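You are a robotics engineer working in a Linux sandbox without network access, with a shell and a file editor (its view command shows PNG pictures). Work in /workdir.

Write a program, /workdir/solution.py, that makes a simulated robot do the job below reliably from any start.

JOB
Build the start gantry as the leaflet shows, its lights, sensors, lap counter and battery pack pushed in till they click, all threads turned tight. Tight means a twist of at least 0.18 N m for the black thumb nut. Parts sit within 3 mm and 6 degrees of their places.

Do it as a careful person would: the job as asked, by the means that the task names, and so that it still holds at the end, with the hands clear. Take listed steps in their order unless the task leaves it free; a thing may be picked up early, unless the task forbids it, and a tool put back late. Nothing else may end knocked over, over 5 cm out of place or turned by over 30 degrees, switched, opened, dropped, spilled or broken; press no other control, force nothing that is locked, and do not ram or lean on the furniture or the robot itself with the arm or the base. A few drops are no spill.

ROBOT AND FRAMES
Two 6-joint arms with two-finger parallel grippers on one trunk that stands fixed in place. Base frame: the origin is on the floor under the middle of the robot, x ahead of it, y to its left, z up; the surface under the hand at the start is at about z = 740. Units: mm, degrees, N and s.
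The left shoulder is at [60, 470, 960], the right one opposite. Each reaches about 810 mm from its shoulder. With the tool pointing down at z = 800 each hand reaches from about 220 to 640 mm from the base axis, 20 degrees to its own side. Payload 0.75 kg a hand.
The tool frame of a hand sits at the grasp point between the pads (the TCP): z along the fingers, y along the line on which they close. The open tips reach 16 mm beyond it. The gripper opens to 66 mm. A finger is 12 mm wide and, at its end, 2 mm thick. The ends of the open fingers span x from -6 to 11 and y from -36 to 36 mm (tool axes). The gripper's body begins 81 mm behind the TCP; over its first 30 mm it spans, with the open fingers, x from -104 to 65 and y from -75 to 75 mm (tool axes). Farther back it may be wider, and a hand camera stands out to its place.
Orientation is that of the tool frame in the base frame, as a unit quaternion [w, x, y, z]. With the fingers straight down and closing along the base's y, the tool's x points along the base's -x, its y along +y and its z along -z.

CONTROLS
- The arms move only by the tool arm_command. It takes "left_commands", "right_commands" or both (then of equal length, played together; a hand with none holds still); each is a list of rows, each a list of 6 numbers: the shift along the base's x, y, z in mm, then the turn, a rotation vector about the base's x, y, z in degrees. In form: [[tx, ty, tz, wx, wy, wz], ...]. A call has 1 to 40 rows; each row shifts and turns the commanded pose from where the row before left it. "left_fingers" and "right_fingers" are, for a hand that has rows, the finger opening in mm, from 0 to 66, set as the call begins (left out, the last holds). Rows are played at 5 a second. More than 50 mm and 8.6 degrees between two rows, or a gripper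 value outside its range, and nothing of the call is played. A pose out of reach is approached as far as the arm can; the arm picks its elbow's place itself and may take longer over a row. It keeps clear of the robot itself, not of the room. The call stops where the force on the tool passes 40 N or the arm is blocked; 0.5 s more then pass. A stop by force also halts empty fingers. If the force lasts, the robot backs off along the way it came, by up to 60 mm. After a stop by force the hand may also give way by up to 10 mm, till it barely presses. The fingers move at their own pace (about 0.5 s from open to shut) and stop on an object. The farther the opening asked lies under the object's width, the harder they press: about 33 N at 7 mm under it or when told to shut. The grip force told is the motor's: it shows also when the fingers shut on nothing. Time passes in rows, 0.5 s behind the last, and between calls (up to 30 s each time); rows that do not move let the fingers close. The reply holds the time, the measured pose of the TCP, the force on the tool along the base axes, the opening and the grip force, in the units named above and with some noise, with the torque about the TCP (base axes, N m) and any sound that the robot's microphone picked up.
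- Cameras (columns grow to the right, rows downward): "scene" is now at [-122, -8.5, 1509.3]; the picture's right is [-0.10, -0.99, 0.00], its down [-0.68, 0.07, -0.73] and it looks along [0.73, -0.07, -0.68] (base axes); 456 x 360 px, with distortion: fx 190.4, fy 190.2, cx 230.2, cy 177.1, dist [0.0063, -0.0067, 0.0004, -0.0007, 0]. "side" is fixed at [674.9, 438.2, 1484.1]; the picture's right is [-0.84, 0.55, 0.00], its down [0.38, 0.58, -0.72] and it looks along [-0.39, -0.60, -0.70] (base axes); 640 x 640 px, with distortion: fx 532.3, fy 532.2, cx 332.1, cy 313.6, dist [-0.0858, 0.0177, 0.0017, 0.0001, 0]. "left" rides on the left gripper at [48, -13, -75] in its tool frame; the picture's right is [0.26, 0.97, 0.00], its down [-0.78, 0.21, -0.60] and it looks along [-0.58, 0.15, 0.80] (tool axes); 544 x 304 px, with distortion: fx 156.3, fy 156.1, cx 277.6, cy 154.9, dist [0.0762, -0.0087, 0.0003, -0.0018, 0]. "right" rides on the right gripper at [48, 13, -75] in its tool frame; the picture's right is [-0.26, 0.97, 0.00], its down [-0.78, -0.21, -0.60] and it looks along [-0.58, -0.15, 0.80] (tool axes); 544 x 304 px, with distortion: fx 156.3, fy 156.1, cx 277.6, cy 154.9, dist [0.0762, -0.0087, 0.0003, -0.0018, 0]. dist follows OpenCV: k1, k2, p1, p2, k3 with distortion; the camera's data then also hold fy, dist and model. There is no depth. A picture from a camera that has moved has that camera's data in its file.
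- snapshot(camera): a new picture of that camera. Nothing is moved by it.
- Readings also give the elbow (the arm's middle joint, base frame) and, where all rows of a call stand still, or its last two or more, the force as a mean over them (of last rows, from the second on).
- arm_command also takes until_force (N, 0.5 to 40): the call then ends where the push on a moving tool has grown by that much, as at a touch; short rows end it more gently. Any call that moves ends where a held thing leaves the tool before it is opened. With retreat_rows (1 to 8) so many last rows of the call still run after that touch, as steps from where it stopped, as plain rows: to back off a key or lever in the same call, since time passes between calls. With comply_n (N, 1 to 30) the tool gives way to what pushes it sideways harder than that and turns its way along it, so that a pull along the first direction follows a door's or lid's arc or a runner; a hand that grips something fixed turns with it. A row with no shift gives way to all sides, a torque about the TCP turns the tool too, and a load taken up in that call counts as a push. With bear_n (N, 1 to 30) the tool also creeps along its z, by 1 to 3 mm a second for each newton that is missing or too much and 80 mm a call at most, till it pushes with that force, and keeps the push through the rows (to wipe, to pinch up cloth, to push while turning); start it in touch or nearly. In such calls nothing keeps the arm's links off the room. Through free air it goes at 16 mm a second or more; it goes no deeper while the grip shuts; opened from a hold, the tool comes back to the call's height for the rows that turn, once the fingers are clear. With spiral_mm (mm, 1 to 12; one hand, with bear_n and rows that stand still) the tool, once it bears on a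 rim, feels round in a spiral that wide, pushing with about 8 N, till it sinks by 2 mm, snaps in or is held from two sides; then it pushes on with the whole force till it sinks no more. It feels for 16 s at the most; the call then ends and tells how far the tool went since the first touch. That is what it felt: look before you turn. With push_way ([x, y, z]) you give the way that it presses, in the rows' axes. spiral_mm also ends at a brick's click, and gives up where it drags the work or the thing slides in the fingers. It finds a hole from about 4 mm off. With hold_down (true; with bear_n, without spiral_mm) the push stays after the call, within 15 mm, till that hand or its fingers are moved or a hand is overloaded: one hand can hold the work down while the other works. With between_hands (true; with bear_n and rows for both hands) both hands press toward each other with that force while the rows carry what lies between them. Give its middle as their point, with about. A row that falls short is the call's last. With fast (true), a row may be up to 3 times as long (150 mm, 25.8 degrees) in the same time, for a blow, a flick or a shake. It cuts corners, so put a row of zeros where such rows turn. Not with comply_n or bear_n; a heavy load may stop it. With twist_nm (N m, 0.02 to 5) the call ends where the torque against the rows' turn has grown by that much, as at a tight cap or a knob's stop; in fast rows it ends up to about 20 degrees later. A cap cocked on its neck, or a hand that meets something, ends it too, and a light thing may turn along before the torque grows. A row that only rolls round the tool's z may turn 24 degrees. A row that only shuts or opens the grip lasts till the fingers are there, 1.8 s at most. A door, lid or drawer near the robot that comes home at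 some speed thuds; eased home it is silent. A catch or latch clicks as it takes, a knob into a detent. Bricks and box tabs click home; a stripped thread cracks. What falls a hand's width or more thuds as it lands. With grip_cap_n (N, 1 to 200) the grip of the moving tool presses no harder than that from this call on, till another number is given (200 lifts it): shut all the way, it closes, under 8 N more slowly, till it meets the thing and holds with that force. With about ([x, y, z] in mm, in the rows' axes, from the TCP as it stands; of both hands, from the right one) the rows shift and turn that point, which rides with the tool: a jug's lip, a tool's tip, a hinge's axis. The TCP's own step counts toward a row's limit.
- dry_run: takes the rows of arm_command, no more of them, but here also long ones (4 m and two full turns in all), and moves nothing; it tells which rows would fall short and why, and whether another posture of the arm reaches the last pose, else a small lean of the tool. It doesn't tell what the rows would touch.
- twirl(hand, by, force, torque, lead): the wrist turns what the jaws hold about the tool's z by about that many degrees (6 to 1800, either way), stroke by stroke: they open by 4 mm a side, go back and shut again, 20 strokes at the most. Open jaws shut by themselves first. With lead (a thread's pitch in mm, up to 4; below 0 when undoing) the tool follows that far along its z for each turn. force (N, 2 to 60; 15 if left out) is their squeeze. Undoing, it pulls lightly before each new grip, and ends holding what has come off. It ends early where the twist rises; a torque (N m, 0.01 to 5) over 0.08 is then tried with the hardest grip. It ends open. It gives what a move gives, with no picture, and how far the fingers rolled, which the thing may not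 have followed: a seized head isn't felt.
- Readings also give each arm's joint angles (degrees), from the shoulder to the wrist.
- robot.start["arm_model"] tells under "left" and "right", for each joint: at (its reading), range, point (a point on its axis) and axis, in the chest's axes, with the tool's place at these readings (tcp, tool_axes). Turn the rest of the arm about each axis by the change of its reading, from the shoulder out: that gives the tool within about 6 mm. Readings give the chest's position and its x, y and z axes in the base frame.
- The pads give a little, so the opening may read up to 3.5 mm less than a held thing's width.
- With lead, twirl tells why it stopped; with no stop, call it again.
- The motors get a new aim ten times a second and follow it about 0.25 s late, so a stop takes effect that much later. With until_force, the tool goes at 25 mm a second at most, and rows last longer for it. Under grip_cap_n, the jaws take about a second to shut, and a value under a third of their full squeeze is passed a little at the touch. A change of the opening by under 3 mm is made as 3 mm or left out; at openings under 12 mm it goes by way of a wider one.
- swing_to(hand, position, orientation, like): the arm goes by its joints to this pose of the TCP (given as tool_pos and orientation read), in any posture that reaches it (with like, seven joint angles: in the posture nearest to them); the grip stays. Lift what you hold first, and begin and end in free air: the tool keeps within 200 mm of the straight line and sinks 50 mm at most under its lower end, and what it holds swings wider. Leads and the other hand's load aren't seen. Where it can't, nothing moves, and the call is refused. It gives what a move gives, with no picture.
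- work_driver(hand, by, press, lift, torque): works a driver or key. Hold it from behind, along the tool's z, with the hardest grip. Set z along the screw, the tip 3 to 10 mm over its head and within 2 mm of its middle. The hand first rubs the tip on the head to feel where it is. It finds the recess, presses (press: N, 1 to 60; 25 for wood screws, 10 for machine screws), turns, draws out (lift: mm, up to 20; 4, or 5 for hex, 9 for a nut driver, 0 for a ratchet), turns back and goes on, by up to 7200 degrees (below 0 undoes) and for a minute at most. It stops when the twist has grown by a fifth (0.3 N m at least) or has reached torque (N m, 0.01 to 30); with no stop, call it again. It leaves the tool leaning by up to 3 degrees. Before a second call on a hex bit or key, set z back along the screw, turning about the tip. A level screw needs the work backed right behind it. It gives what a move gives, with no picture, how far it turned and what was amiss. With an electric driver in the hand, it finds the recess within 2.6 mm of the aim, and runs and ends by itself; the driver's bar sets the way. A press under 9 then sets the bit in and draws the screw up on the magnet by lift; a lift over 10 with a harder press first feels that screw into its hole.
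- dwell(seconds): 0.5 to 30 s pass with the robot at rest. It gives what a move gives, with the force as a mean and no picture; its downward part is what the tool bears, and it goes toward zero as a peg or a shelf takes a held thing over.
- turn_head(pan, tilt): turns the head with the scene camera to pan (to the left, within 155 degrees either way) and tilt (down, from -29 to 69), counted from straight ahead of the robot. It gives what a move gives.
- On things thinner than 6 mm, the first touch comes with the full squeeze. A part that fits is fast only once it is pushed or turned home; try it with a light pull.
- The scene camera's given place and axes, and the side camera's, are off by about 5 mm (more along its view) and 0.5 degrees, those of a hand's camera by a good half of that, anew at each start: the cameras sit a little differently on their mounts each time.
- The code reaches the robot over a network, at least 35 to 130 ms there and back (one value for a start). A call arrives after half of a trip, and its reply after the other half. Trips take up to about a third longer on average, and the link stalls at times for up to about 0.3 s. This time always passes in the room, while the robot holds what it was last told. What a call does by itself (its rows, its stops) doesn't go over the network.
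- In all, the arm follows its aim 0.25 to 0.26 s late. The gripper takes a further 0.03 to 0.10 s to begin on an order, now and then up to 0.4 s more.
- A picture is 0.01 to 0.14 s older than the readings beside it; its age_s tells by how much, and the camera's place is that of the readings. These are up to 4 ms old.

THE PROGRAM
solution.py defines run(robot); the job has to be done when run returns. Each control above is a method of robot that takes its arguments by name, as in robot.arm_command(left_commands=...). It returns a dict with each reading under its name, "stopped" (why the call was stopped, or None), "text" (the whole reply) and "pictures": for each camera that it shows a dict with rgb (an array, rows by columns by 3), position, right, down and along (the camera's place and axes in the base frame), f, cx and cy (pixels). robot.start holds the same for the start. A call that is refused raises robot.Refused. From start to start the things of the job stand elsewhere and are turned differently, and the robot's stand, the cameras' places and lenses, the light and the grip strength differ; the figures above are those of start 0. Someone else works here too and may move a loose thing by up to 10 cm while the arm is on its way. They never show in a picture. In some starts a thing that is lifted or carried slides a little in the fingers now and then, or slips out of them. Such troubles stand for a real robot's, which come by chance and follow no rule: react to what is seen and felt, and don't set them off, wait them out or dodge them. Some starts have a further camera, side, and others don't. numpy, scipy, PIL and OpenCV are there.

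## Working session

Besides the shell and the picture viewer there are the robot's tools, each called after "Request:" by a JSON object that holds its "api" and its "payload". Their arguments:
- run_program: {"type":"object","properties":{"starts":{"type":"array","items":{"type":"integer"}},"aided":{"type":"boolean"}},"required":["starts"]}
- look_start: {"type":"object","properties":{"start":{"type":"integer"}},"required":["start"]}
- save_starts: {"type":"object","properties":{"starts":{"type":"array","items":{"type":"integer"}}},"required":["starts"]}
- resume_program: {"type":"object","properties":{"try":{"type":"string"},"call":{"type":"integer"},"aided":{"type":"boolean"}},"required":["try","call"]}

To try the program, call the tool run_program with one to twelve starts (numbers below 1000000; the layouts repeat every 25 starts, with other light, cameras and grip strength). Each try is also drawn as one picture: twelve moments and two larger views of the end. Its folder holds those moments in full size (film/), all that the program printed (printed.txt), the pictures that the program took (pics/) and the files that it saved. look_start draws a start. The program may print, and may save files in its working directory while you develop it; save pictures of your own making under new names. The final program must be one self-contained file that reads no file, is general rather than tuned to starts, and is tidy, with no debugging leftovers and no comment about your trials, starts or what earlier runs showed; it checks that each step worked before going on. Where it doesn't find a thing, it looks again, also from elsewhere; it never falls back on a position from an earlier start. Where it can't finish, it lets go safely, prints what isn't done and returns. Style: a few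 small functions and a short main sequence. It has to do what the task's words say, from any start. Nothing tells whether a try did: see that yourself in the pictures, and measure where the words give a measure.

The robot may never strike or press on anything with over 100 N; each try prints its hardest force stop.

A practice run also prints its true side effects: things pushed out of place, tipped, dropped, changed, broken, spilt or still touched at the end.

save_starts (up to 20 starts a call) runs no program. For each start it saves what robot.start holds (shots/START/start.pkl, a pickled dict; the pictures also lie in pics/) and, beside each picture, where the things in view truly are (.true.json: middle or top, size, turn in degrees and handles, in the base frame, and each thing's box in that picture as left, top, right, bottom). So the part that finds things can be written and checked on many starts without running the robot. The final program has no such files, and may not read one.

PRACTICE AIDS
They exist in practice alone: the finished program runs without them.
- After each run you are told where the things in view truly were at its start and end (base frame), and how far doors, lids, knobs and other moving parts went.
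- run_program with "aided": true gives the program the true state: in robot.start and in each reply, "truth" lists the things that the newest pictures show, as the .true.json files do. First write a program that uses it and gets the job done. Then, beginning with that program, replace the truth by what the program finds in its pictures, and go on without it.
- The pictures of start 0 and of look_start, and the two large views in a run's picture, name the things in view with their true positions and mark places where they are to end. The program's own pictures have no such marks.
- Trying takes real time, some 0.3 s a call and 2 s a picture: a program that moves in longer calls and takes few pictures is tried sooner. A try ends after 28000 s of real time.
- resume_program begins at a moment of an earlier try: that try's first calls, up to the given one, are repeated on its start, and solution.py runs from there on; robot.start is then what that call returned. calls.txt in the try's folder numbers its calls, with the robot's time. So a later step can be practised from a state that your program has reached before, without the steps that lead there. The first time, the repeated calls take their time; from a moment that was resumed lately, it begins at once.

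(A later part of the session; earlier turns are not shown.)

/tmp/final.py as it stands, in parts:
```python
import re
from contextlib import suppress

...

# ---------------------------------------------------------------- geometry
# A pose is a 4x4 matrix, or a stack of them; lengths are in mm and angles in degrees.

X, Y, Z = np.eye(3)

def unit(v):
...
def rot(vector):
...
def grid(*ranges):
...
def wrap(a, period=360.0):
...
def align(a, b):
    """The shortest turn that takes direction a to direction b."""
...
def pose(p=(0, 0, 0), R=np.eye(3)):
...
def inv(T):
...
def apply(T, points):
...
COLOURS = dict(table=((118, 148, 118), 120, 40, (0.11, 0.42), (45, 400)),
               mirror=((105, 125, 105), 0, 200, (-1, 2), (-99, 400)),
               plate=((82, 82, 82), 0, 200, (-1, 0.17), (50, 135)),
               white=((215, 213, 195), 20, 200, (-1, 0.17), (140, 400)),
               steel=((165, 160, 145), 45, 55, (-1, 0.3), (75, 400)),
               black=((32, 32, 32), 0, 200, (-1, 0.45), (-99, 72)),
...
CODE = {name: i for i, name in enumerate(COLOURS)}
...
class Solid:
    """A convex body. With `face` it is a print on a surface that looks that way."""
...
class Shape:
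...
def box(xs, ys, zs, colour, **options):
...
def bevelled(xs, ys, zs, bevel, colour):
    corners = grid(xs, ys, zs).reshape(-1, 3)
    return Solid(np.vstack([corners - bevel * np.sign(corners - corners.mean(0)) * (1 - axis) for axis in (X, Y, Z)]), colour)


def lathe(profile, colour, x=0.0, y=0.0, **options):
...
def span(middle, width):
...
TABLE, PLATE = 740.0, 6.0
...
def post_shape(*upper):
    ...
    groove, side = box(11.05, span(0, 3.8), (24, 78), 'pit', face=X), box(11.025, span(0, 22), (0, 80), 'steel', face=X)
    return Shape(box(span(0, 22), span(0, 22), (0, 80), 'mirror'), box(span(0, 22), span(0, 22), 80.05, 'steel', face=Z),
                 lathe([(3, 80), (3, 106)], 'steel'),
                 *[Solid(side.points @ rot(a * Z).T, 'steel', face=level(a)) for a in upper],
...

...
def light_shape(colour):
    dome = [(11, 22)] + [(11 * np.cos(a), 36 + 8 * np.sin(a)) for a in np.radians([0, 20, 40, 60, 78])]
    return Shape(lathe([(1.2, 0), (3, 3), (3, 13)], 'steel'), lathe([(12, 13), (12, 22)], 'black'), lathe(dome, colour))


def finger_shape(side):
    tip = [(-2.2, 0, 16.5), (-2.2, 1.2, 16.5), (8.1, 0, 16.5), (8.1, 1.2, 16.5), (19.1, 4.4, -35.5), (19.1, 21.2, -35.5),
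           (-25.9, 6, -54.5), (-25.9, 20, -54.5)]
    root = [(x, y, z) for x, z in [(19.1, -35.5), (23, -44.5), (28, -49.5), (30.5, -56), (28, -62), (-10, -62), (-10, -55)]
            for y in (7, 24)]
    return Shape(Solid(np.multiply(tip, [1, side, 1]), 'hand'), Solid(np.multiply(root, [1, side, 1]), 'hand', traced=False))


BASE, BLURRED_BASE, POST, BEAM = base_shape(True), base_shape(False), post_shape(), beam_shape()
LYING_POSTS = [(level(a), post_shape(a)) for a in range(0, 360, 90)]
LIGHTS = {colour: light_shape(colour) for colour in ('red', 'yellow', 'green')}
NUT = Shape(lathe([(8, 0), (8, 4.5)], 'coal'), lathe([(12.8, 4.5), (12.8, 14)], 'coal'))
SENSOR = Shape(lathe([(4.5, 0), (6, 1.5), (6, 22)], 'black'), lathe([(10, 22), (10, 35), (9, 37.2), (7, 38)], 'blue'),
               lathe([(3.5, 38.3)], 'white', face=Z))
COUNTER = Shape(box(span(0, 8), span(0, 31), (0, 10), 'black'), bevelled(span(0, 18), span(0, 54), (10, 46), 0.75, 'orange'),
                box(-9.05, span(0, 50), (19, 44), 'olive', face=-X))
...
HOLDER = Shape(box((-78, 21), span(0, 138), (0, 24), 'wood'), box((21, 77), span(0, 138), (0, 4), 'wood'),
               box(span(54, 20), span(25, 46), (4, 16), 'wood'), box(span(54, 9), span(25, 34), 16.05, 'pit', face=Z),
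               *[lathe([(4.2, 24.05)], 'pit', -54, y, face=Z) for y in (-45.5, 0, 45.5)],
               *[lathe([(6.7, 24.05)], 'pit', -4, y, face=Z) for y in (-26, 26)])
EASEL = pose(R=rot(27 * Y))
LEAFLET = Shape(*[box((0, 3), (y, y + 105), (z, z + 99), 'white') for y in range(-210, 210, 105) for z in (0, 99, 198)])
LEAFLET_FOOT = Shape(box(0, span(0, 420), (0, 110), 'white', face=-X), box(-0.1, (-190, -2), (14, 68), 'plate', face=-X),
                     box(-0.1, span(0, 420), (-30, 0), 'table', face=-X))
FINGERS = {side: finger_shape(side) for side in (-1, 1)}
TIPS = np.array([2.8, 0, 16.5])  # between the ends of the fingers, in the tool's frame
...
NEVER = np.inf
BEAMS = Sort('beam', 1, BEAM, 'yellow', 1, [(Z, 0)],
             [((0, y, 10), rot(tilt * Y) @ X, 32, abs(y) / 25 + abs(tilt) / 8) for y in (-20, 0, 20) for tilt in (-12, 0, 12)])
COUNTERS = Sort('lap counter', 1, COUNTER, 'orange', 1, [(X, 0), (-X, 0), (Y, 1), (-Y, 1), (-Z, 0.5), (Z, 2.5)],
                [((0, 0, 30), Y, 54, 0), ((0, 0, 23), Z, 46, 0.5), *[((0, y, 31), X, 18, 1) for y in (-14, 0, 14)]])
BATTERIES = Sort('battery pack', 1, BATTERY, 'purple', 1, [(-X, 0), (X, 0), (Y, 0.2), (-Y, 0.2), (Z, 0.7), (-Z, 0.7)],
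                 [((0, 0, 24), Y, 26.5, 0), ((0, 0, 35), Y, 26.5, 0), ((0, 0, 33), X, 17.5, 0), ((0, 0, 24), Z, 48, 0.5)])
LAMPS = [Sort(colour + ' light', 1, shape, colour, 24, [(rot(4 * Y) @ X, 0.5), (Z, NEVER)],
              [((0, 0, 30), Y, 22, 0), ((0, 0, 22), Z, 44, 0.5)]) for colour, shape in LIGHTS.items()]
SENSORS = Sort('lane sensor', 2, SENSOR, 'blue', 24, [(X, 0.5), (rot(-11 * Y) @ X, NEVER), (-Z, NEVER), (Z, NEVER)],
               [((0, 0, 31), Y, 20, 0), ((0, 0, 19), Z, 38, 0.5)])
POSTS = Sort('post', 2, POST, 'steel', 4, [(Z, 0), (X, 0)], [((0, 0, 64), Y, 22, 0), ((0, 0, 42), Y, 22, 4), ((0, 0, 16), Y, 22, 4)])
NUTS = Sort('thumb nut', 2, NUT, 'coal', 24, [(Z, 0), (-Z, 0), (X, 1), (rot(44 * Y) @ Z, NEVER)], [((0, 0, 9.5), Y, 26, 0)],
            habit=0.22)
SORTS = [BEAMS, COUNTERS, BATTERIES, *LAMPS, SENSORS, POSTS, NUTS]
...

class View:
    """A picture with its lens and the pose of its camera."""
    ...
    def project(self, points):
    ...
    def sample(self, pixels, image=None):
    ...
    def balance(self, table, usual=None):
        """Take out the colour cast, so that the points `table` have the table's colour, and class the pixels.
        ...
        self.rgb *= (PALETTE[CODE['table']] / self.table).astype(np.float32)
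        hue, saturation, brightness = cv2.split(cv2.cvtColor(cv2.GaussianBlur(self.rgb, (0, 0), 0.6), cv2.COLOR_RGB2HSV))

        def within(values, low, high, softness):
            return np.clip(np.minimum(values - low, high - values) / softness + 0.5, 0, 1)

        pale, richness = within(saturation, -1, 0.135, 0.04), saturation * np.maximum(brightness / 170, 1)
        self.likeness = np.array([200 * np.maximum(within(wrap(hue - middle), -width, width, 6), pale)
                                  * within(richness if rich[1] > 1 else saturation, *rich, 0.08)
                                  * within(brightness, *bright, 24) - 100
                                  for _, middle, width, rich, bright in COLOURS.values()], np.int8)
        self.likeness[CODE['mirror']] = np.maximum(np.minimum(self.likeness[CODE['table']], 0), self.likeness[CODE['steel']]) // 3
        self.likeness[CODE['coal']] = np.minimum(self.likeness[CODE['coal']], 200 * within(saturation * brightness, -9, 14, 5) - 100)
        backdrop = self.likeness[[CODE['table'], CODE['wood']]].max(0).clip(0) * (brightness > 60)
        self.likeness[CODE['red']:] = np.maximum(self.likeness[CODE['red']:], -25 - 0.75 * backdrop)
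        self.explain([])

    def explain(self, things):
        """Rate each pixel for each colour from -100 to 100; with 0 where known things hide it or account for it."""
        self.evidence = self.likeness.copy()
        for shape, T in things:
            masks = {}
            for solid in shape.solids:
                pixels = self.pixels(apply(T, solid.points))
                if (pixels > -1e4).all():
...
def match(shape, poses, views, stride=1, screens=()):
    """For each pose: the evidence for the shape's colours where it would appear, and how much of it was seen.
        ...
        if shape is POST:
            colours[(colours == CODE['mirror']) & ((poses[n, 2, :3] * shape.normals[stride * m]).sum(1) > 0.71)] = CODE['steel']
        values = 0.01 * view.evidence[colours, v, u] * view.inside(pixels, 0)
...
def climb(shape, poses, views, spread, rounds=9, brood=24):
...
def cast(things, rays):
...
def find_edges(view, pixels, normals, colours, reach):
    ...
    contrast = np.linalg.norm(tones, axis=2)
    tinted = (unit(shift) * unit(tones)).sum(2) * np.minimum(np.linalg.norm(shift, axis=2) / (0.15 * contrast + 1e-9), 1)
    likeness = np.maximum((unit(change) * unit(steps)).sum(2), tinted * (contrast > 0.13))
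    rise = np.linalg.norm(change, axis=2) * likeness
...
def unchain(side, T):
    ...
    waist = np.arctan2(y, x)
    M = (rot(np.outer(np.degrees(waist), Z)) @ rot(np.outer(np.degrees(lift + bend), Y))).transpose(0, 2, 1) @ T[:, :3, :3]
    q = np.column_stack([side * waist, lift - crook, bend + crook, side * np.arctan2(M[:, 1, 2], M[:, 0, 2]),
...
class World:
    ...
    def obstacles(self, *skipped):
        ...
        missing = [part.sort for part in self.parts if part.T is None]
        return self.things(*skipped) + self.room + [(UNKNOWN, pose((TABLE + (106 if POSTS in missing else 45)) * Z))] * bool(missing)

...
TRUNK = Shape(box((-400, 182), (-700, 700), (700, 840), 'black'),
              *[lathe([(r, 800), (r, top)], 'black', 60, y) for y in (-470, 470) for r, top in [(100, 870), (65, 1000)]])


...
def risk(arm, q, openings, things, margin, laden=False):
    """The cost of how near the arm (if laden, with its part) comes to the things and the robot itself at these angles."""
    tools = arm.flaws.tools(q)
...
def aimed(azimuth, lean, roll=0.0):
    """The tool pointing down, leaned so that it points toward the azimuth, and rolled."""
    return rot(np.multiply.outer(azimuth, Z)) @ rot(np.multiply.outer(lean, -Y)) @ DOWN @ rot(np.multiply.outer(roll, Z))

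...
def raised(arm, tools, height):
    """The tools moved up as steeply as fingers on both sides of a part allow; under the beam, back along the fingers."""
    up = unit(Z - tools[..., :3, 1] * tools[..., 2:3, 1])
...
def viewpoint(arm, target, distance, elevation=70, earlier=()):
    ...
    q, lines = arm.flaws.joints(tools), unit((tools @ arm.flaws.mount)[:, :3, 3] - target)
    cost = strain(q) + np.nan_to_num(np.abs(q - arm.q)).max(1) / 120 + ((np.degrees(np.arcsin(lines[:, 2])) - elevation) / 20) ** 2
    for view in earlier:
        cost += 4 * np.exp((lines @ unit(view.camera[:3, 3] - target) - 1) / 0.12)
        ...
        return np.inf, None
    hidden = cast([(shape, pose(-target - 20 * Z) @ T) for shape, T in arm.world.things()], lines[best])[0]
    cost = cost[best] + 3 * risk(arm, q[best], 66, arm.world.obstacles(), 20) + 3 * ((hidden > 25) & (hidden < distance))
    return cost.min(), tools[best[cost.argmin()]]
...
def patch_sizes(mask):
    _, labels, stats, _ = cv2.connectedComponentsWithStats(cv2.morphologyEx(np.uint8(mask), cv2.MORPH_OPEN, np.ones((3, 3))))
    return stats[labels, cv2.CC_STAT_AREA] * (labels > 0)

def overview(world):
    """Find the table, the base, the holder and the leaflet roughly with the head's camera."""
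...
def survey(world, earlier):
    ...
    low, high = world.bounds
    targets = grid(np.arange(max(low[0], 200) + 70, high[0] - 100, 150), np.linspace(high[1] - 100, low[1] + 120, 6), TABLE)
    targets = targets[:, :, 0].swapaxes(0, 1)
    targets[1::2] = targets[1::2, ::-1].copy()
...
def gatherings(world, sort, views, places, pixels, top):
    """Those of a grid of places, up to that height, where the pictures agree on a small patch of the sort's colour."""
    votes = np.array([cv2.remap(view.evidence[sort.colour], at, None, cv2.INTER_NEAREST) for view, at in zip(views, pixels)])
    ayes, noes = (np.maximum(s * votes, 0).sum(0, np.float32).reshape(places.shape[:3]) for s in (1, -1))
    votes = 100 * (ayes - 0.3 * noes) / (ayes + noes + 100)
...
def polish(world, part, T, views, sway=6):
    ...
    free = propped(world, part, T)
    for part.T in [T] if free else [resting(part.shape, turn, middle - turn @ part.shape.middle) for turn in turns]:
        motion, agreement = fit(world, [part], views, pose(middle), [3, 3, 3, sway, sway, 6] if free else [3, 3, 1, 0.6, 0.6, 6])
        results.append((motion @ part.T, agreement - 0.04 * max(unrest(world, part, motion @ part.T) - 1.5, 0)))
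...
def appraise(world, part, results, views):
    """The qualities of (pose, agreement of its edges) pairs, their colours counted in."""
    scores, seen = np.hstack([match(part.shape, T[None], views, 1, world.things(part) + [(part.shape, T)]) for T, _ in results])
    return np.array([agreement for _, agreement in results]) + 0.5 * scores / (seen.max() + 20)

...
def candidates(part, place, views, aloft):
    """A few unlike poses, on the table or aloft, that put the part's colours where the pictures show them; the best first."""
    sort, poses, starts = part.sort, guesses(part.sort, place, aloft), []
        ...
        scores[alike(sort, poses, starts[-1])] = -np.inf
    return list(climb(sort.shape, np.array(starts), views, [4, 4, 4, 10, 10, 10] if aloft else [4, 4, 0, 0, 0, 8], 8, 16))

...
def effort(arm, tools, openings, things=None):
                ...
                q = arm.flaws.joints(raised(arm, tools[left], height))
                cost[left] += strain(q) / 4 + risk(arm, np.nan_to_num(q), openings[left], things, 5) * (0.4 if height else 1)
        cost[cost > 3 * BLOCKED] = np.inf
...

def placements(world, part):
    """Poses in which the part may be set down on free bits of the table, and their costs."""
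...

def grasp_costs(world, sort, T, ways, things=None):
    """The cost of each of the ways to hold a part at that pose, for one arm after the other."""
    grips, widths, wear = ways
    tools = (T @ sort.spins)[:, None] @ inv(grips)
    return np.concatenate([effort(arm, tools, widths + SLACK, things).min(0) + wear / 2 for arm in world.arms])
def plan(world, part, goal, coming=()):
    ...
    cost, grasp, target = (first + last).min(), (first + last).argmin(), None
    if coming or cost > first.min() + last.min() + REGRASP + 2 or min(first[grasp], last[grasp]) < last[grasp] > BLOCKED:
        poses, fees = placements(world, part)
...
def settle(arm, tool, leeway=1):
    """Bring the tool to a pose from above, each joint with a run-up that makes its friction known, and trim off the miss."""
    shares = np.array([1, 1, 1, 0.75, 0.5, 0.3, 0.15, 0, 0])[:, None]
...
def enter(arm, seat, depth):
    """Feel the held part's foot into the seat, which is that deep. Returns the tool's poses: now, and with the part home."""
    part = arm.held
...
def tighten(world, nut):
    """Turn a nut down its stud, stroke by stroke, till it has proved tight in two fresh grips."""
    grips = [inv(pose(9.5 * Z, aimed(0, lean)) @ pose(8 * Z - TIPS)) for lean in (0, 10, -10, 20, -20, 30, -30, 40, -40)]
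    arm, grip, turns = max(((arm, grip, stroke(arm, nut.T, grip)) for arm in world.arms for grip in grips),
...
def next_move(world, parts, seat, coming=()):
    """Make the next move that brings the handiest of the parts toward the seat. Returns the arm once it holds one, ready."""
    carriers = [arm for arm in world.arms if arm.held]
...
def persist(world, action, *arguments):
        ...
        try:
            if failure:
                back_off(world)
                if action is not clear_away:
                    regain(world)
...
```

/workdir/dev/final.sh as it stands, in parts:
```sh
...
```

```bash
cd /workdir/dev; cat > /tmp/e1.py <<'EOF'
exec(open('/workdir/dev/ed.py').read())
sub('a_geom.py','import re\n','''"""Builds the start gantry.

The head's camera finds the table and the base. Each arm then learns its own flaws from pictures of the base, and the
hands' cameras find the parts by fitting their shapes to colours and edges. Each part is taken, regrasped by way of the
table where need be, aimed at its seat by eye and felt into it. Every step is checked (by a picture, a click or the
torque) and is tried again after trouble.
"""
import re
''')
f='b_shapes.py'
sub(f,'''    return Solid(np.vstack([corners - bevel * np.sign(corners - corners.mean(0)) * (1 - axis) for axis in (X, Y, Z)]), colour)''',
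'''    inward = bevel * np.sign(corners.mean(0) - corners)
    return Solid(np.vstack([corners + inward * (1 - axis) for axis in (X, Y, Z)]), colour)''')
f='c_models.py'
sub(f,'''    return Shape(box(span(0, 22), span(0, 22), (0, 80), 'mirror'), box(span(0, 22), span(0, 22), 80.05, 'steel', face=Z),
                 lathe([(3, 80), (3, 106)], 'steel'),''','''    return Shape(box(span(0, 22), span(0, 22), (0, 80), 'mirror'),
                 box(span(0, 22), span(0, 22), 80.05, 'steel', face=Z), lathe([(3, 80), (3, 106)], 'steel'),''')
between(f,'    tip = [(-2.2','\n\n\nBASE, BLURRED','''    tip = [(-2.2, 0, 16.5), (-2.2, 1.2, 16.5), (8.1, 0, 16.5), (8.1, 1.2, 16.5),
           (19.1, 4.4, -35.5), (19.1, 21.2, -35.5), (-25.9, 6, -54.5), (-25.9, 20, -54.5)]
    profile = [(19.1, -35.5), (23, -44.5), (28, -49.5), (30.5, -56), (28, -62), (-10, -62), (-10, -55)]
    root = [(x, side * y, z) for x, z in profile for y in (7, 24)]
    return Shape(Solid(np.multiply(tip, [1, side, 1]), 'hand'), Solid(root, 'hand', traced=False))''')
sub(f,''''black'), bevelled(span(0, 18)''',''''black'),
                bevelled(span(0, 18)''')
sub(f,'''face=-X), box(-0.1, (-190''','''face=-X),
                     box(-0.1, (-190''')
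sub(f,'''abs(tilt) / 8) for y in''','''abs(tilt) / 8)
              for y in''')
sub(f,'''((0, 0, 35), Y, 26.5, 0), ((0, 0, 33)''','''((0, 0, 35), Y, 26.5, 0),
                  ((0, 0, 33)''')
sub(f,'''[(Z, 0), (X, 0)], [((0, 0, 64)''','''[(Z, 0), (X, 0)],
             [((0, 0, 64)''')
sub(f,'''NEVER)], [((0, 0, 9.5), Y, 26, 0)],
            habit''','''NEVER)],
            [((0, 0, 9.5), Y, 26, 0)], habit''')
f='d_vision.py'
between(f,'        hue, saturation, brightness = cv2.split','\n\n    def explain','''        self.likeness = classify(self.rgb)
        self.explain([])''')
sub(f,'''class View:''','''def within(values, low, high, softness):
    return np.clip(np.minimum(values - low, high - values) / softness + 0.5, 0, 1)


def classify(rgb):
    """For each of the colours, how like it each pixel is, from -100 to 100."""
    hue, saturation, brightness = cv2.split(cv2.cvtColor(cv2.GaussianBlur(rgb, (0, 0), 0.6), cv2.COLOR_RGB2HSV))
    pale, richness = within(saturation, -1, 0.135, 0.04), saturation * np.maximum(brightness / 170, 1)
    likeness = np.array([200 * np.maximum(within(wrap(hue - middle), -width, width, 6), pale)
                         * within(richness if rich[1] > 1 else saturation, *rich, 0.08)
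                         * within(brightness, *bright, 24) - 100
                         for _, middle, width, rich, bright in COLOURS.values()], np.int8)
    table, wood, steel, coal = likeness[[CODE[name] for name in ('table', 'wood', 'steel', 'coal')]]
    backdrop = np.maximum(table, wood).clip(0) * (brightness > 60)
    likeness[CODE['mirror']] = np.maximum(np.minimum(table, 0), steel) // 3
    likeness[CODE['coal']] = np.minimum(coal, 200 * within(saturation * brightness, -9, 14, 5) - 100)
    likeness[CODE['red']:] = np.maximum(likeness[CODE['red']:], -25 - 0.75 * backdrop)
    return likeness


class View:''')
sub(f,'''            colours[(colours == CODE['mirror']) & ((poses[n, 2, :3] * shape.normals[stride * m]).sum(1) > 0.71)] = CODE['steel']''',
'''            upward = (poses[n, 2, :3] * shape.normals[stride * m]).sum(1) > 0.71
            colours[(colours == CODE['mirror']) & upward] = CODE['steel']''')
sub(f,'''    tinted = (unit(shift) * unit(tones)).sum(2) * np.minimum(np.linalg.norm(shift, axis=2) / (0.15 * contrast + 1e-9), 1)''',
'''    tinted = (unit(shift) * unit(tones)).sum(2)
    tinted *= np.minimum(np.linalg.norm(shift, axis=2) / (0.15 * contrast + 1e-9), 1)''')
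f='e_arm.py'
sub(f,'''    M = (rot(np.outer(np.degrees(waist), Z)) @ rot(np.outer(np.degrees(lift + bend), Y))).transpose(0, 2, 1) @ T[:, :3, :3]''',
'''    forearm = rot(np.outer(np.degrees(waist), Z)) @ rot(np.outer(np.degrees(lift + bend), Y))
    M = forearm.transpose(0, 2, 1) @ T[:, :3, :3]''')
f='f_world.py'
sub(f,'''        return self.things(*skipped) + self.room + [(UNKNOWN, pose((TABLE + (106 if POSTS in missing else 45)) * Z))] * bool(missing)''',
'''        unknown = [(UNKNOWN, pose((TABLE + (106 if POSTS in missing else 45)) * Z))] if missing else []
        return self.things(*skipped) + self.room + unknown''')
sub(f,''''black', 60, y) for y in (-470''',''''black', 60, y)
                for y in (-470''')
sub(f,'''The cost of how near the arm (if laden, with its part) comes to the things and the robot itself at these angles.''','''The cost of how near the arm (if laden, with its part) comes to the things and the robot at these angles.''')
sub(f,'''    return rot(np.multiply.outer(azimuth, Z)) @ rot(np.multiply.outer(lean, -Y)) @ DOWN @ rot(np.multiply.outer(roll, Z))''',
'''    swung, leaned, rolled = (rot(np.multiply.outer(*turn)) for turn in [(azimuth, Z), (lean, -Y), (roll, Z)])
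    return swung @ leaned @ DOWN @ rolled''')
sub(f,'''The tools moved up as steeply as fingers on both sides of a part allow; under the beam, back along the fingers.''','''The tools moved up as steeply as fingers round a part allow; under the beam, back along the fingers.''')
f='g_look.py'
sub(f,'''    cost = strain(q) + np.nan_to_num(np.abs(q - arm.q)).max(1) / 120 + ((np.degrees(np.arcsin(lines[:, 2])) - elevation) / 20) ** 2''',
'''    cost = strain(q) + np.nan_to_num(np.abs(q - arm.q)).max(1) / 120
    cost += ((np.degrees(np.arcsin(lines[:, 2])) - elevation) / 20) ** 2''')
sub(f,'''    hidden = cast([(shape, pose(-target - 20 * Z) @ T) for shape, T in arm.world.things()], lines[best])[0]
    cost = cost[best] + 3 * risk(arm, q[best], 66, arm.world.obstacles(), 20) + 3 * ((hidden > 25) & (hidden < distance))''',
'''    depths = cast([(shape, pose(-target - 20 * Z) @ T) for shape, T in arm.world.things()], lines[best])[0]
    hidden = (depths > 25) & (depths < distance)
    cost = cost[best] + 3 * risk(arm, q[best], 66, arm.world.obstacles(), 20) + 3 * hidden''')
sub(f,'''    _, labels, stats, _ = cv2.connectedComponentsWithStats(cv2.morphologyEx(np.uint8(mask), cv2.MORPH_OPEN, np.ones((3, 3))))''',
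'''    mask = cv2.morphologyEx(np.uint8(mask), cv2.MORPH_OPEN, np.ones((3, 3)))
    _, labels, stats, _ = cv2.connectedComponentsWithStats(mask)''')
between(f,'def overview(world):','\n\n\n# -------','''def find_table(world, view):
    """Find the table's bounds, and with them the walls behind it and to its right."""
    plane = grid(np.arange(150, 950, 5), np.arange(-850, 650, 5), TABLE)[:, :, 0]
    view.balance(plane[20:90:3, 80:230:3].reshape(-1, 3))
    red, green, blue = cv2.split(view.sample(view.project(plane)))
    top = plane[patch_sizes((green > 1.17 * red) & (green > 1.1 * blue)) > 500]
    low, high = world.bounds = np.percentile(top, [0.2, 99.8], 0)
    solids = [box((high[0], 1500), (-1500, 1500), (0, 2000), 'white'),
              box((-500, 1500), (-1500, low[1]), (0, 2000), 'white'),
              box((0, 1500), (-1500, 1500), (0, TABLE), 'table')]
    world.room = [(Shape(solid, dots=20), pose()) for solid in solids]


def overview(world):
    """Find the table, the base, the holder and the leaflet roughly with the head's camera."""
    world.robot.turn_head(pan=-5, tilt=48)
    view = View(world.robot.snapshot(camera='scene')['pictures']['scene'])
    find_table(world, view)
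    low, high = world.bounds
    places = grid(np.arange(low[0], high[0] - 140, 15), np.arange(low[1], high[1], 15), TABLE).reshape(-1, 3)
    looks = [(BLURRED_BASE, pose()), (HOLDER, pose()), (LEAFLET_FOOT, EASEL)]
    for thing, (shape, tilt) in zip([world.base, world.holder, world.leaflet], looks):
        poses = pose(places) @ tilt
        poses = poses[np.argsort(-match(shape, poses, [view])[0])[:3]]
        thing.T = climb(shape, poses, [view], [8, 8, 0, 0, 0, 2], 12)[0]''')
sub(f,'''    targets = grid(np.arange(max(low[0], 200) + 70, high[0] - 100, 150), np.linspace(high[1] - 100, low[1] + 120, 6), TABLE)
    targets = targets[:, :, 0].swapaxes(0, 1)''','''    xs, ys = np.arange(max(low[0], 200) + 70, high[0] - 100, 150), np.linspace(high[1] - 100, low[1] + 120, 6)
    targets = grid(xs, ys, TABLE)[:, :, 0].swapaxes(0, 1)''')
f='h_find.py'
sub(f,'''cv2.INTER_NEAREST) for view, at in''','''cv2.INTER_NEAREST)
                      for view, at in''')
sub(f,'''    for part.T in [T] if free''','''    spread = [3, 3, 3, sway, sway, 6] if free else [3, 3, 1, 0.6, 0.6, 6]
    for part.T in [T] if free''')
sub(f,'''pose(middle), [3, 3, 3, sway, sway, 6] if free else [3, 3, 1, 0.6, 0.6, 6])''','''pose(middle), spread)''')
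sub(f,'''[(part.shape, T)]) for T, _ in results])''','''[(part.shape, T)])
                              for T, _ in results])''')
sub(f,'''A few unlike poses, on the table or aloft, that put the part's colours where the pictures show them; the best first.''','''A few unlike poses, on the table or aloft, that put the part's colours where the pictures show them.''')
sub(f,'''    return list(climb(sort.shape, np.array(starts), views, [4, 4, 4, 10, 10, 10] if aloft else [4, 4, 0, 0, 0, 8], 8, 16))''',
'''    spread = [4, 4, 4, 10, 10, 10] if aloft else [4, 4, 0, 0, 0, 8]
    return list(climb(sort.shape, np.array(starts), views, spread, 8, 16))''')
f='i_plan.py'
sub(f,'''                cost[left] += strain(q) / 4 + risk(arm, np.nan_to_num(q), openings[left], things, 5) * (0.4 if height else 1)''',
'''                danger = risk(arm, np.nan_to_num(q), openings[left], things, 5)
                cost[left] += strain(q) / 4 + danger * (0.4 if height else 1)''')
between(f,'def placements(world, part):','\n\n\ndef grasp_costs','''def free_spots(world, things):
    """Near each of the depots, the spot on the table that has the most room round it."""
    low, high = world.bounds
    xs, ys = np.arange(low[0] + 40, high[0] - 60, 12), np.arange(low[1] + 60, high[1] - 60, 12)
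    spots = grid(xs, ys, TABLE + 5).reshape(-1, 3)
    behind, aside, _ = apply(inv(world.leaflet.T), spots).T
    spots = spots[(behind < 0) | (np.abs(aside) > 230)]
    narrow = crowding(spots[:, None], np.full(1, 18.0), things, 70)
    return [spots[np.argmin(narrow + (np.linalg.norm(spots[:, :2] - depot, axis=1) / 110) ** 2)] for depot in DEPOTS]


def placements(world, part):
    """Poses in which the part may be set down on free bits of the table, and their costs."""
    sort, things = part.sort, world.things(part) + world.room[:-1] + [(TRUNK, pose())]
    spots, poses, costs = free_spots(world, things), [], []
    for up, cost in sort.rests:
        headings = np.arange(0, 360 / len(sort.spins) if abs(up[2]) == 1 else 360, 45)
        for k, spot in enumerate(spots if cost < NEVER else []):
            turns = rot(np.outer(headings + 15 * (k % 3), Z)) @ align(up, Z)
            poses += list(resting(part.shape, turns, spot - turns @ part.shape.middle))
            costs += [cost] * len(turns)
    dots = apply(np.array(poses), part.shape.dots[::6])
    return np.array(poses), REGRASP + np.array(costs) + 4 * crowding(dots, np.zeros(dots.shape[1]), things, 18)''')
sub(f,'''    if coming or cost > first.min() + last.min() + REGRASP + 2 or min(first[grasp], last[grasp]) < last[grasp] > BLOCKED:''',
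'''    if coming or cost > first.min() + last.min() + REGRASP + 2 or last[grasp] > max(first[grasp], BLOCKED):''')
f='j_skills.py'
sub(f,'''Bring the tool to a pose from above, each joint with a run-up that makes its friction known, and trim off the miss.''','''Bring the tool down to a pose, each joint with a run-up that makes its friction known; trim off the miss.''')
sub(f,'''Feel the held part's foot into the seat, which is that deep. Returns the tool's poses: now, and with the part home.''','''Feel the held part's foot into a seat that deep. Returns the tool's poses: now, and with the part home.''')
sub(f,'''    grips = [inv(pose(9.5 * Z, aimed(0, lean)) @ pose(8 * Z - TIPS)) for lean in (0, 10, -10, 20, -20, 30, -30, 40, -40)]''',
'''    leans = 0, 10, -10, 20, -20, 30, -30, 40, -40
    grips = [inv(pose(9.5 * Z, aimed(0, lean)) @ pose(8 * Z - TIPS)) for lean in leans]''')
f='k_main.py'
sub(f,'''Make the next move that brings the handiest of the parts toward the seat. Returns the arm once it holds one, ready.''','''Make the next move that brings the handiest of the parts toward the seat. Returns the arm once it is ready.''')
sub(f,'''            if failure:
                back_off(world)''','''            if failure:
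                print(f'Trying again, because {failure}.')
                back_off(world)''')
EOF
cat ed.py; rm -rf src_old9; cp -r src src_old9; python /tmp/e1.py; ./final.sh; awk 'length>120{print FNR": "$0}' /tmp/final.py; diff src_old9/c_models.py src/c_models.py
```

```text
def sub(f,a,b,n=1):
    s=open('/workdir/dev/src/'+f).read();assert s.count(a)>=1,(f,a);open('/workdir/dev/src/'+f,'w').write(s.replace(a,b) if n==0 else s.replace(a,b,n))
def between(f,a,b,new):
    s=open('/workdir/dev/src/'+f).read();i=s.index(a);j=s.index(b,i+1) if b else len(s);open('/workdir/dev/src/'+f,'w').write(s[:i]+new+s[j:])
0
2010 /tmp/final.py
32,33c32,33
<     return Shape(box(span(0, 22), span(0, 22), (0, 80), 'mirror'), box(span(0, 22), span(0, 22), 80.05, 'steel', face=Z),
<                  lathe([(3, 80), (3, 106)], 'steel'),
---
>     return Shape(box(span(0, 22), span(0, 22), (0, 80), 'mirror'),
>                  box(span(0, 22), span(0, 22), 80.05, 'steel', face=Z), lathe([(3, 80), (3, 106)], 'steel'),
53,57c53,57
<     tip = [(-2.2, 0, 16.5), (-2.2, 1.2, 16.5), (8.1, 0, 16.5), (8.1, 1.2, 16.5), (19.1, 4.4, -35.5), (19.1, 21.2, -35.5),
<            (-25.9, 6, -54.5), (-25.9, 20, -54.5)]
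<     root = [(x, y, z) for x, z in [(19.1, -35.5), (23, -44.5), (28, -49.5), (30.5, -56), (28, -62), (-10, -62), (-10, -55)]
<             for y in (7, 24)]
<     return Shape(Solid(np.multiply(tip, [1, side, 1]), 'hand'), Solid(np.multiply(root, [1, side, 1]), 'hand', traced=False))
---
>     tip = [(-2.2, 0, 16.5), (-2.2, 1.2, 16.5), (8.1, 0, 16.5), (8.1, 1.2, 16.5),
>            (19.1, 4.4, -35.5), (19.1, 21.2, -35.5), (-25.9, 6, -54.5), (-25.9, 20, -54.5)]
>     profile = [(19.1, -35.5), (23, -44.5), (28, -49.5), (30.5, -56), (28, -62), (-10, -62), (-10, -55)]
>     root = [(x, side * y, z) for x, z in profile for y in (7, 24)]
>     return Shape(Solid(np.multiply(tip, [1, side, 1]), 'hand'), Solid(root, 'hand', traced=False))
66c66,67
< COUNTER = Shape(box(span(0, 8), span(0, 31), (0, 10), 'black'), bevelled(span(0, 18), span(0, 54), (10, 46), 0.75, 'orange'),
---
> COUNTER = Shape(box(span(0, 8), span(0, 31), (0, 10), 'black'),
>                 bevelled(span(0, 18), span(0, 54), (10, 46), 0.75, 'orange'),
76c77,78
< LEAFLET_FOOT = Shape(box(0, span(0, 420), (0, 110), 'white', face=-X), box(-0.1, (-190, -2), (14, 68), 'plate', face=-X),
---
> LEAFLET_FOOT = Shape(box(0, span(0, 420), (0, 110), 'white', face=-X),
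>                      box(-0.1, (-190, -2), (14, 68), 'plate', face=-X),
99c101,102
<              [((0, y, 10), rot(tilt * Y) @ X, 32, abs(y) / 25 + abs(tilt) / 8) for y in (-20, 0, 20) for tilt in (-12, 0, 12)])
---
>              [((0, y, 10), rot(tilt * Y) @ X, 32, abs(y) / 25 + abs(tilt) / 8)
>               for y in (-20, 0, 20) for tilt in (-12, 0, 12)])
103c106,107
<                  [((0, 0, 24), Y, 26.5, 0), ((0, 0, 35), Y, 26.5, 0), ((0, 0, 33), X, 17.5, 0), ((0, 0, 24), Z, 48, 0.5)])
---
>                  [((0, 0, 24), Y, 26.5, 0), ((0, 0, 35), Y, 26.5, 0),
>                   ((0, 0, 33), X, 17.5, 0), ((0, 0, 24), Z, 48, 0.5)])
108,110c112,115
< POSTS = Sort('post', 2, POST, 'steel', 4, [(Z, 0), (X, 0)], [((0, 0, 64), Y, 22, 0), ((0, 0, 42), Y, 22, 4), ((0, 0, 16), Y, 22, 4)])
< NUTS = Sort('thumb nut', 2, NUT, 'coal', 24, [(Z, 0), (-Z, 0), (X, 1), (rot(44 * Y) @ Z, NEVER)], [((0, 0, 9.5), Y, 26, 0)],
<             habit=0.22)
---
> POSTS = Sort('post', 2, POST, 'steel', 4, [(Z, 0), (X, 0)],
>              [((0, 0, 64), Y, 22, 0), ((0, 0, 42), Y, 22, 4), ((0, 0, 16), Y, 22, 4)])
> NUTS = Sort('thumb nut', 2, NUT, 'coal', 24, [(Z, 0), (-Z, 0), (X, 1), (rot(44 * Y) @ Z, NEVER)],
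>             [((0, 0, 9.5), Y, 26, 0)], habit=0.22)
```

```bash
cd /workdir/dev; cat > t80.py <<'EOF'
import glob,pickle,numpy as np
def lib(d):
    g={}
    for f in sorted(glob.glob(f'/workdir/dev/{d}/[a-k]_*.py')): exec(compile(open(f).read(),f,'exec'),g)
    g['NOTE']=lambda *a:0
    return g
class Fake:
    class Refused(Exception): pass
    def __init__(s,n=1): s.start=pickle.load(open(f'/workdir/shots/{n}/start.pkl','rb'))
    def turn_head(s,**k): pass
    def snapshot(s,camera): return s.start
out=[]
for d in('src_old9','src'):
    g=lib(d);w=g['World'](Fake(3));g['overview'](w);v=g['View'](w.robot.start['pictures']['scene']);v.balance(g['grid'](np.arange(250,600,9),np.arange(-400,200,9),740).reshape(-1,3))
    P=g['placements'](w,w.parts[1])
    out.append([w.base.T,w.leaflet.T,w.holder.T,w.bounds,v.likeness,*P,g['aimed'](np.array([10.,20]),np.array([5.,30]),np.array([3.,7])),g['aimed'](10,20),g['COUNTER'].dots,g['FINGERS'][-1].dots,g['viewpoint'](w.arms[0],np.array([400,0,740.]),250)[1],w.room[1][0].points])
print([float(np.abs(np.float64(a)-b).max()) for a,b in zip(*out)])
EOF
python t80.py; (python dry.py 033_start300 2>&1 | tail -1) & python bench.py 034_start312 034_start316; wait
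```

```text
[0.0, 0.0, 0.0, 0.0, 0.0, 0.0, 0.0, 0.0, 0.0, 0.0, 0.0, 0.0, 0.0]
start312 17 cpu 42 bea: 1.15/1.10 lap: 0.97 x[ 0.9 -0.   0.4] bat: 1.28 red: 1.26 yel: 1.29 gre: 1.20 lan: 1.25 1.29 pos: 0.90 0.92 thu: 1.33 1.31
033_start300 t 1709 calls 803 cpu 80
start316 17 cpu 47 bea: 1.17/1.12 lap: 1.17 bat: 1.13 red: 1.27 yel: 1.13 gre: 0.90 lan: 1.20 1.28 pos: 0.89 1.04 thu: 1.31 1.37
```

```bash
cd /workdir/dev; cat > unused.py <<'EOF'
import ast,re
src=open('/tmp/final.py').read();t=ast.parse(src)
for fn in ast.walk(t):
    if isinstance(fn,ast.FunctionDef):
        st={n.id for n in ast.walk(fn) if isinstance(n,ast.Name) and isinstance(n.ctx,ast.Store)}|{a.arg for a in fn.args.args}
        ld={n.id for n in ast.walk(fn) if isinstance(n,ast.Name) and isinstance(n.ctx,ast.Load)}
        if st-ld-{'_','self'}: print('unused in',fn.name,st-ld-{'_','self'})
        if fn.end_lineno-fn.lineno>28: print('long',fn.name,fn.end_lineno-fn.lineno)
        if len(re.findall(r'\b'+fn.name+r'\b',src))<2: print('never called',fn.name)
for n in t.body:
    if isinstance(n,ast.Assign):
        for m in ast.walk(n.targets[0]):
            if isinstance(m,ast.Name) and len(re.findall(r'\b'+m.id+r'\b',src))<2: print('unused const',m.id)
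at={n.attr for n in ast.walk(t) if isinstance(n,ast.Attribute) and isinstance(n.ctx,ast.Store)}-{n.attr for n in ast.walk(t) if isinstance(n,ast.Attribute) and isinstance(n.ctx,ast.Load)}
print('attrs',at)
import builtins
defined={n.id for n in ast.walk(t) if isinstance(n,ast.Name) and isinstance(n.ctx,ast.Store)}|{n.name for n in ast.walk(t) if isinstance(n,(ast.FunctionDef,ast.ClassDef,ast.ExceptHandler))}|{a.arg for a in ast.walk(t) if isinstance(a,ast.arg)}|set(dir(builtins))
print('undefined',{n.id for n in ast.walk(t) if isinstance(n,ast.Name)}-defined)
EOF
python unused.py; grep -n "#" /tmp/final.py | grep -v "# -----" | cut -c1-150
```

```text
long fit_edges 38
long plan 34
long pick 29
attrs set()
undefined {'ConvexHull', 'np', 're', 'Rotation', 'least_squares', 'suppress', 'cv2'}
18:# A pose is a 4x4 matrix, or a stack of them; lengths are in mm and angles in degrees.
89:# Every thing is a list of convex solids of one colour each.
91:# name: typical red, green and blue; hue and its tolerance; the ranges of saturation and of brightness
203:# A thing's frame lies at the middle of its foot, with the axes that it has in the finished gantry.
280:TIPS = np.array([2.8, 0, 16.5])  # between the ends of the fingers, in the tool's frame
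592:# These functions take and give stacks of joint angles and poses.
649:DROOP = np.array([0.3, 0.157, 0.118, 1.0, 0.44, 1.0])  # degrees that a joint sinks under its command for each N m
650:PLAY = np.array([0.1, 0.18, 0.2, 0.05, 0.07, 0.05])    # degrees that a command leads before the joint's friction yields
651:GRIND = np.array([0, 0.08, 0.05, 0, 0.17, 0])          # and more of them for each N m
652:GIVE = np.array([0.7, 0.28, 0.2, 1.2, 0.4, 4.0])       # degrees that a joint gives way for each N m of a push
896:BLOCKED = 8.0  # a cost that is too high to take
1056:# place from the base's middle (y toward the arm's own side), azimuth, lean and roll
1124:SURE = 0.8  # the quality from which a pose is trusted
1348:SLACK = 9.0    # how much wider than a part the fingers open
1349:REGRASP = 3.0  # the cost of setting a part down and taking it anew
1794:TIGHT = 0.28  # N m on the wrist, its own friction included
1795:ROUND_NUT = 48.0  # the opening at which the fingers turn freely round a nut
1885:# In the leaflet's order: the sort, the place of its foot on the base, how deep it enters there, and how it is put in.
```

```bash
cd /workdir/dev; ./final.sh install; cp ../solution.py final_v1.py; (setsid nohup bash -c 'for i in $(seq 1 700); do echo $(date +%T) $(free -m | awk "/Mem/{print \$7}"); sleep 8; done' > /tmp/mem.log 2>&1 &)
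```

```text
0
2010 /tmp/final.py
```

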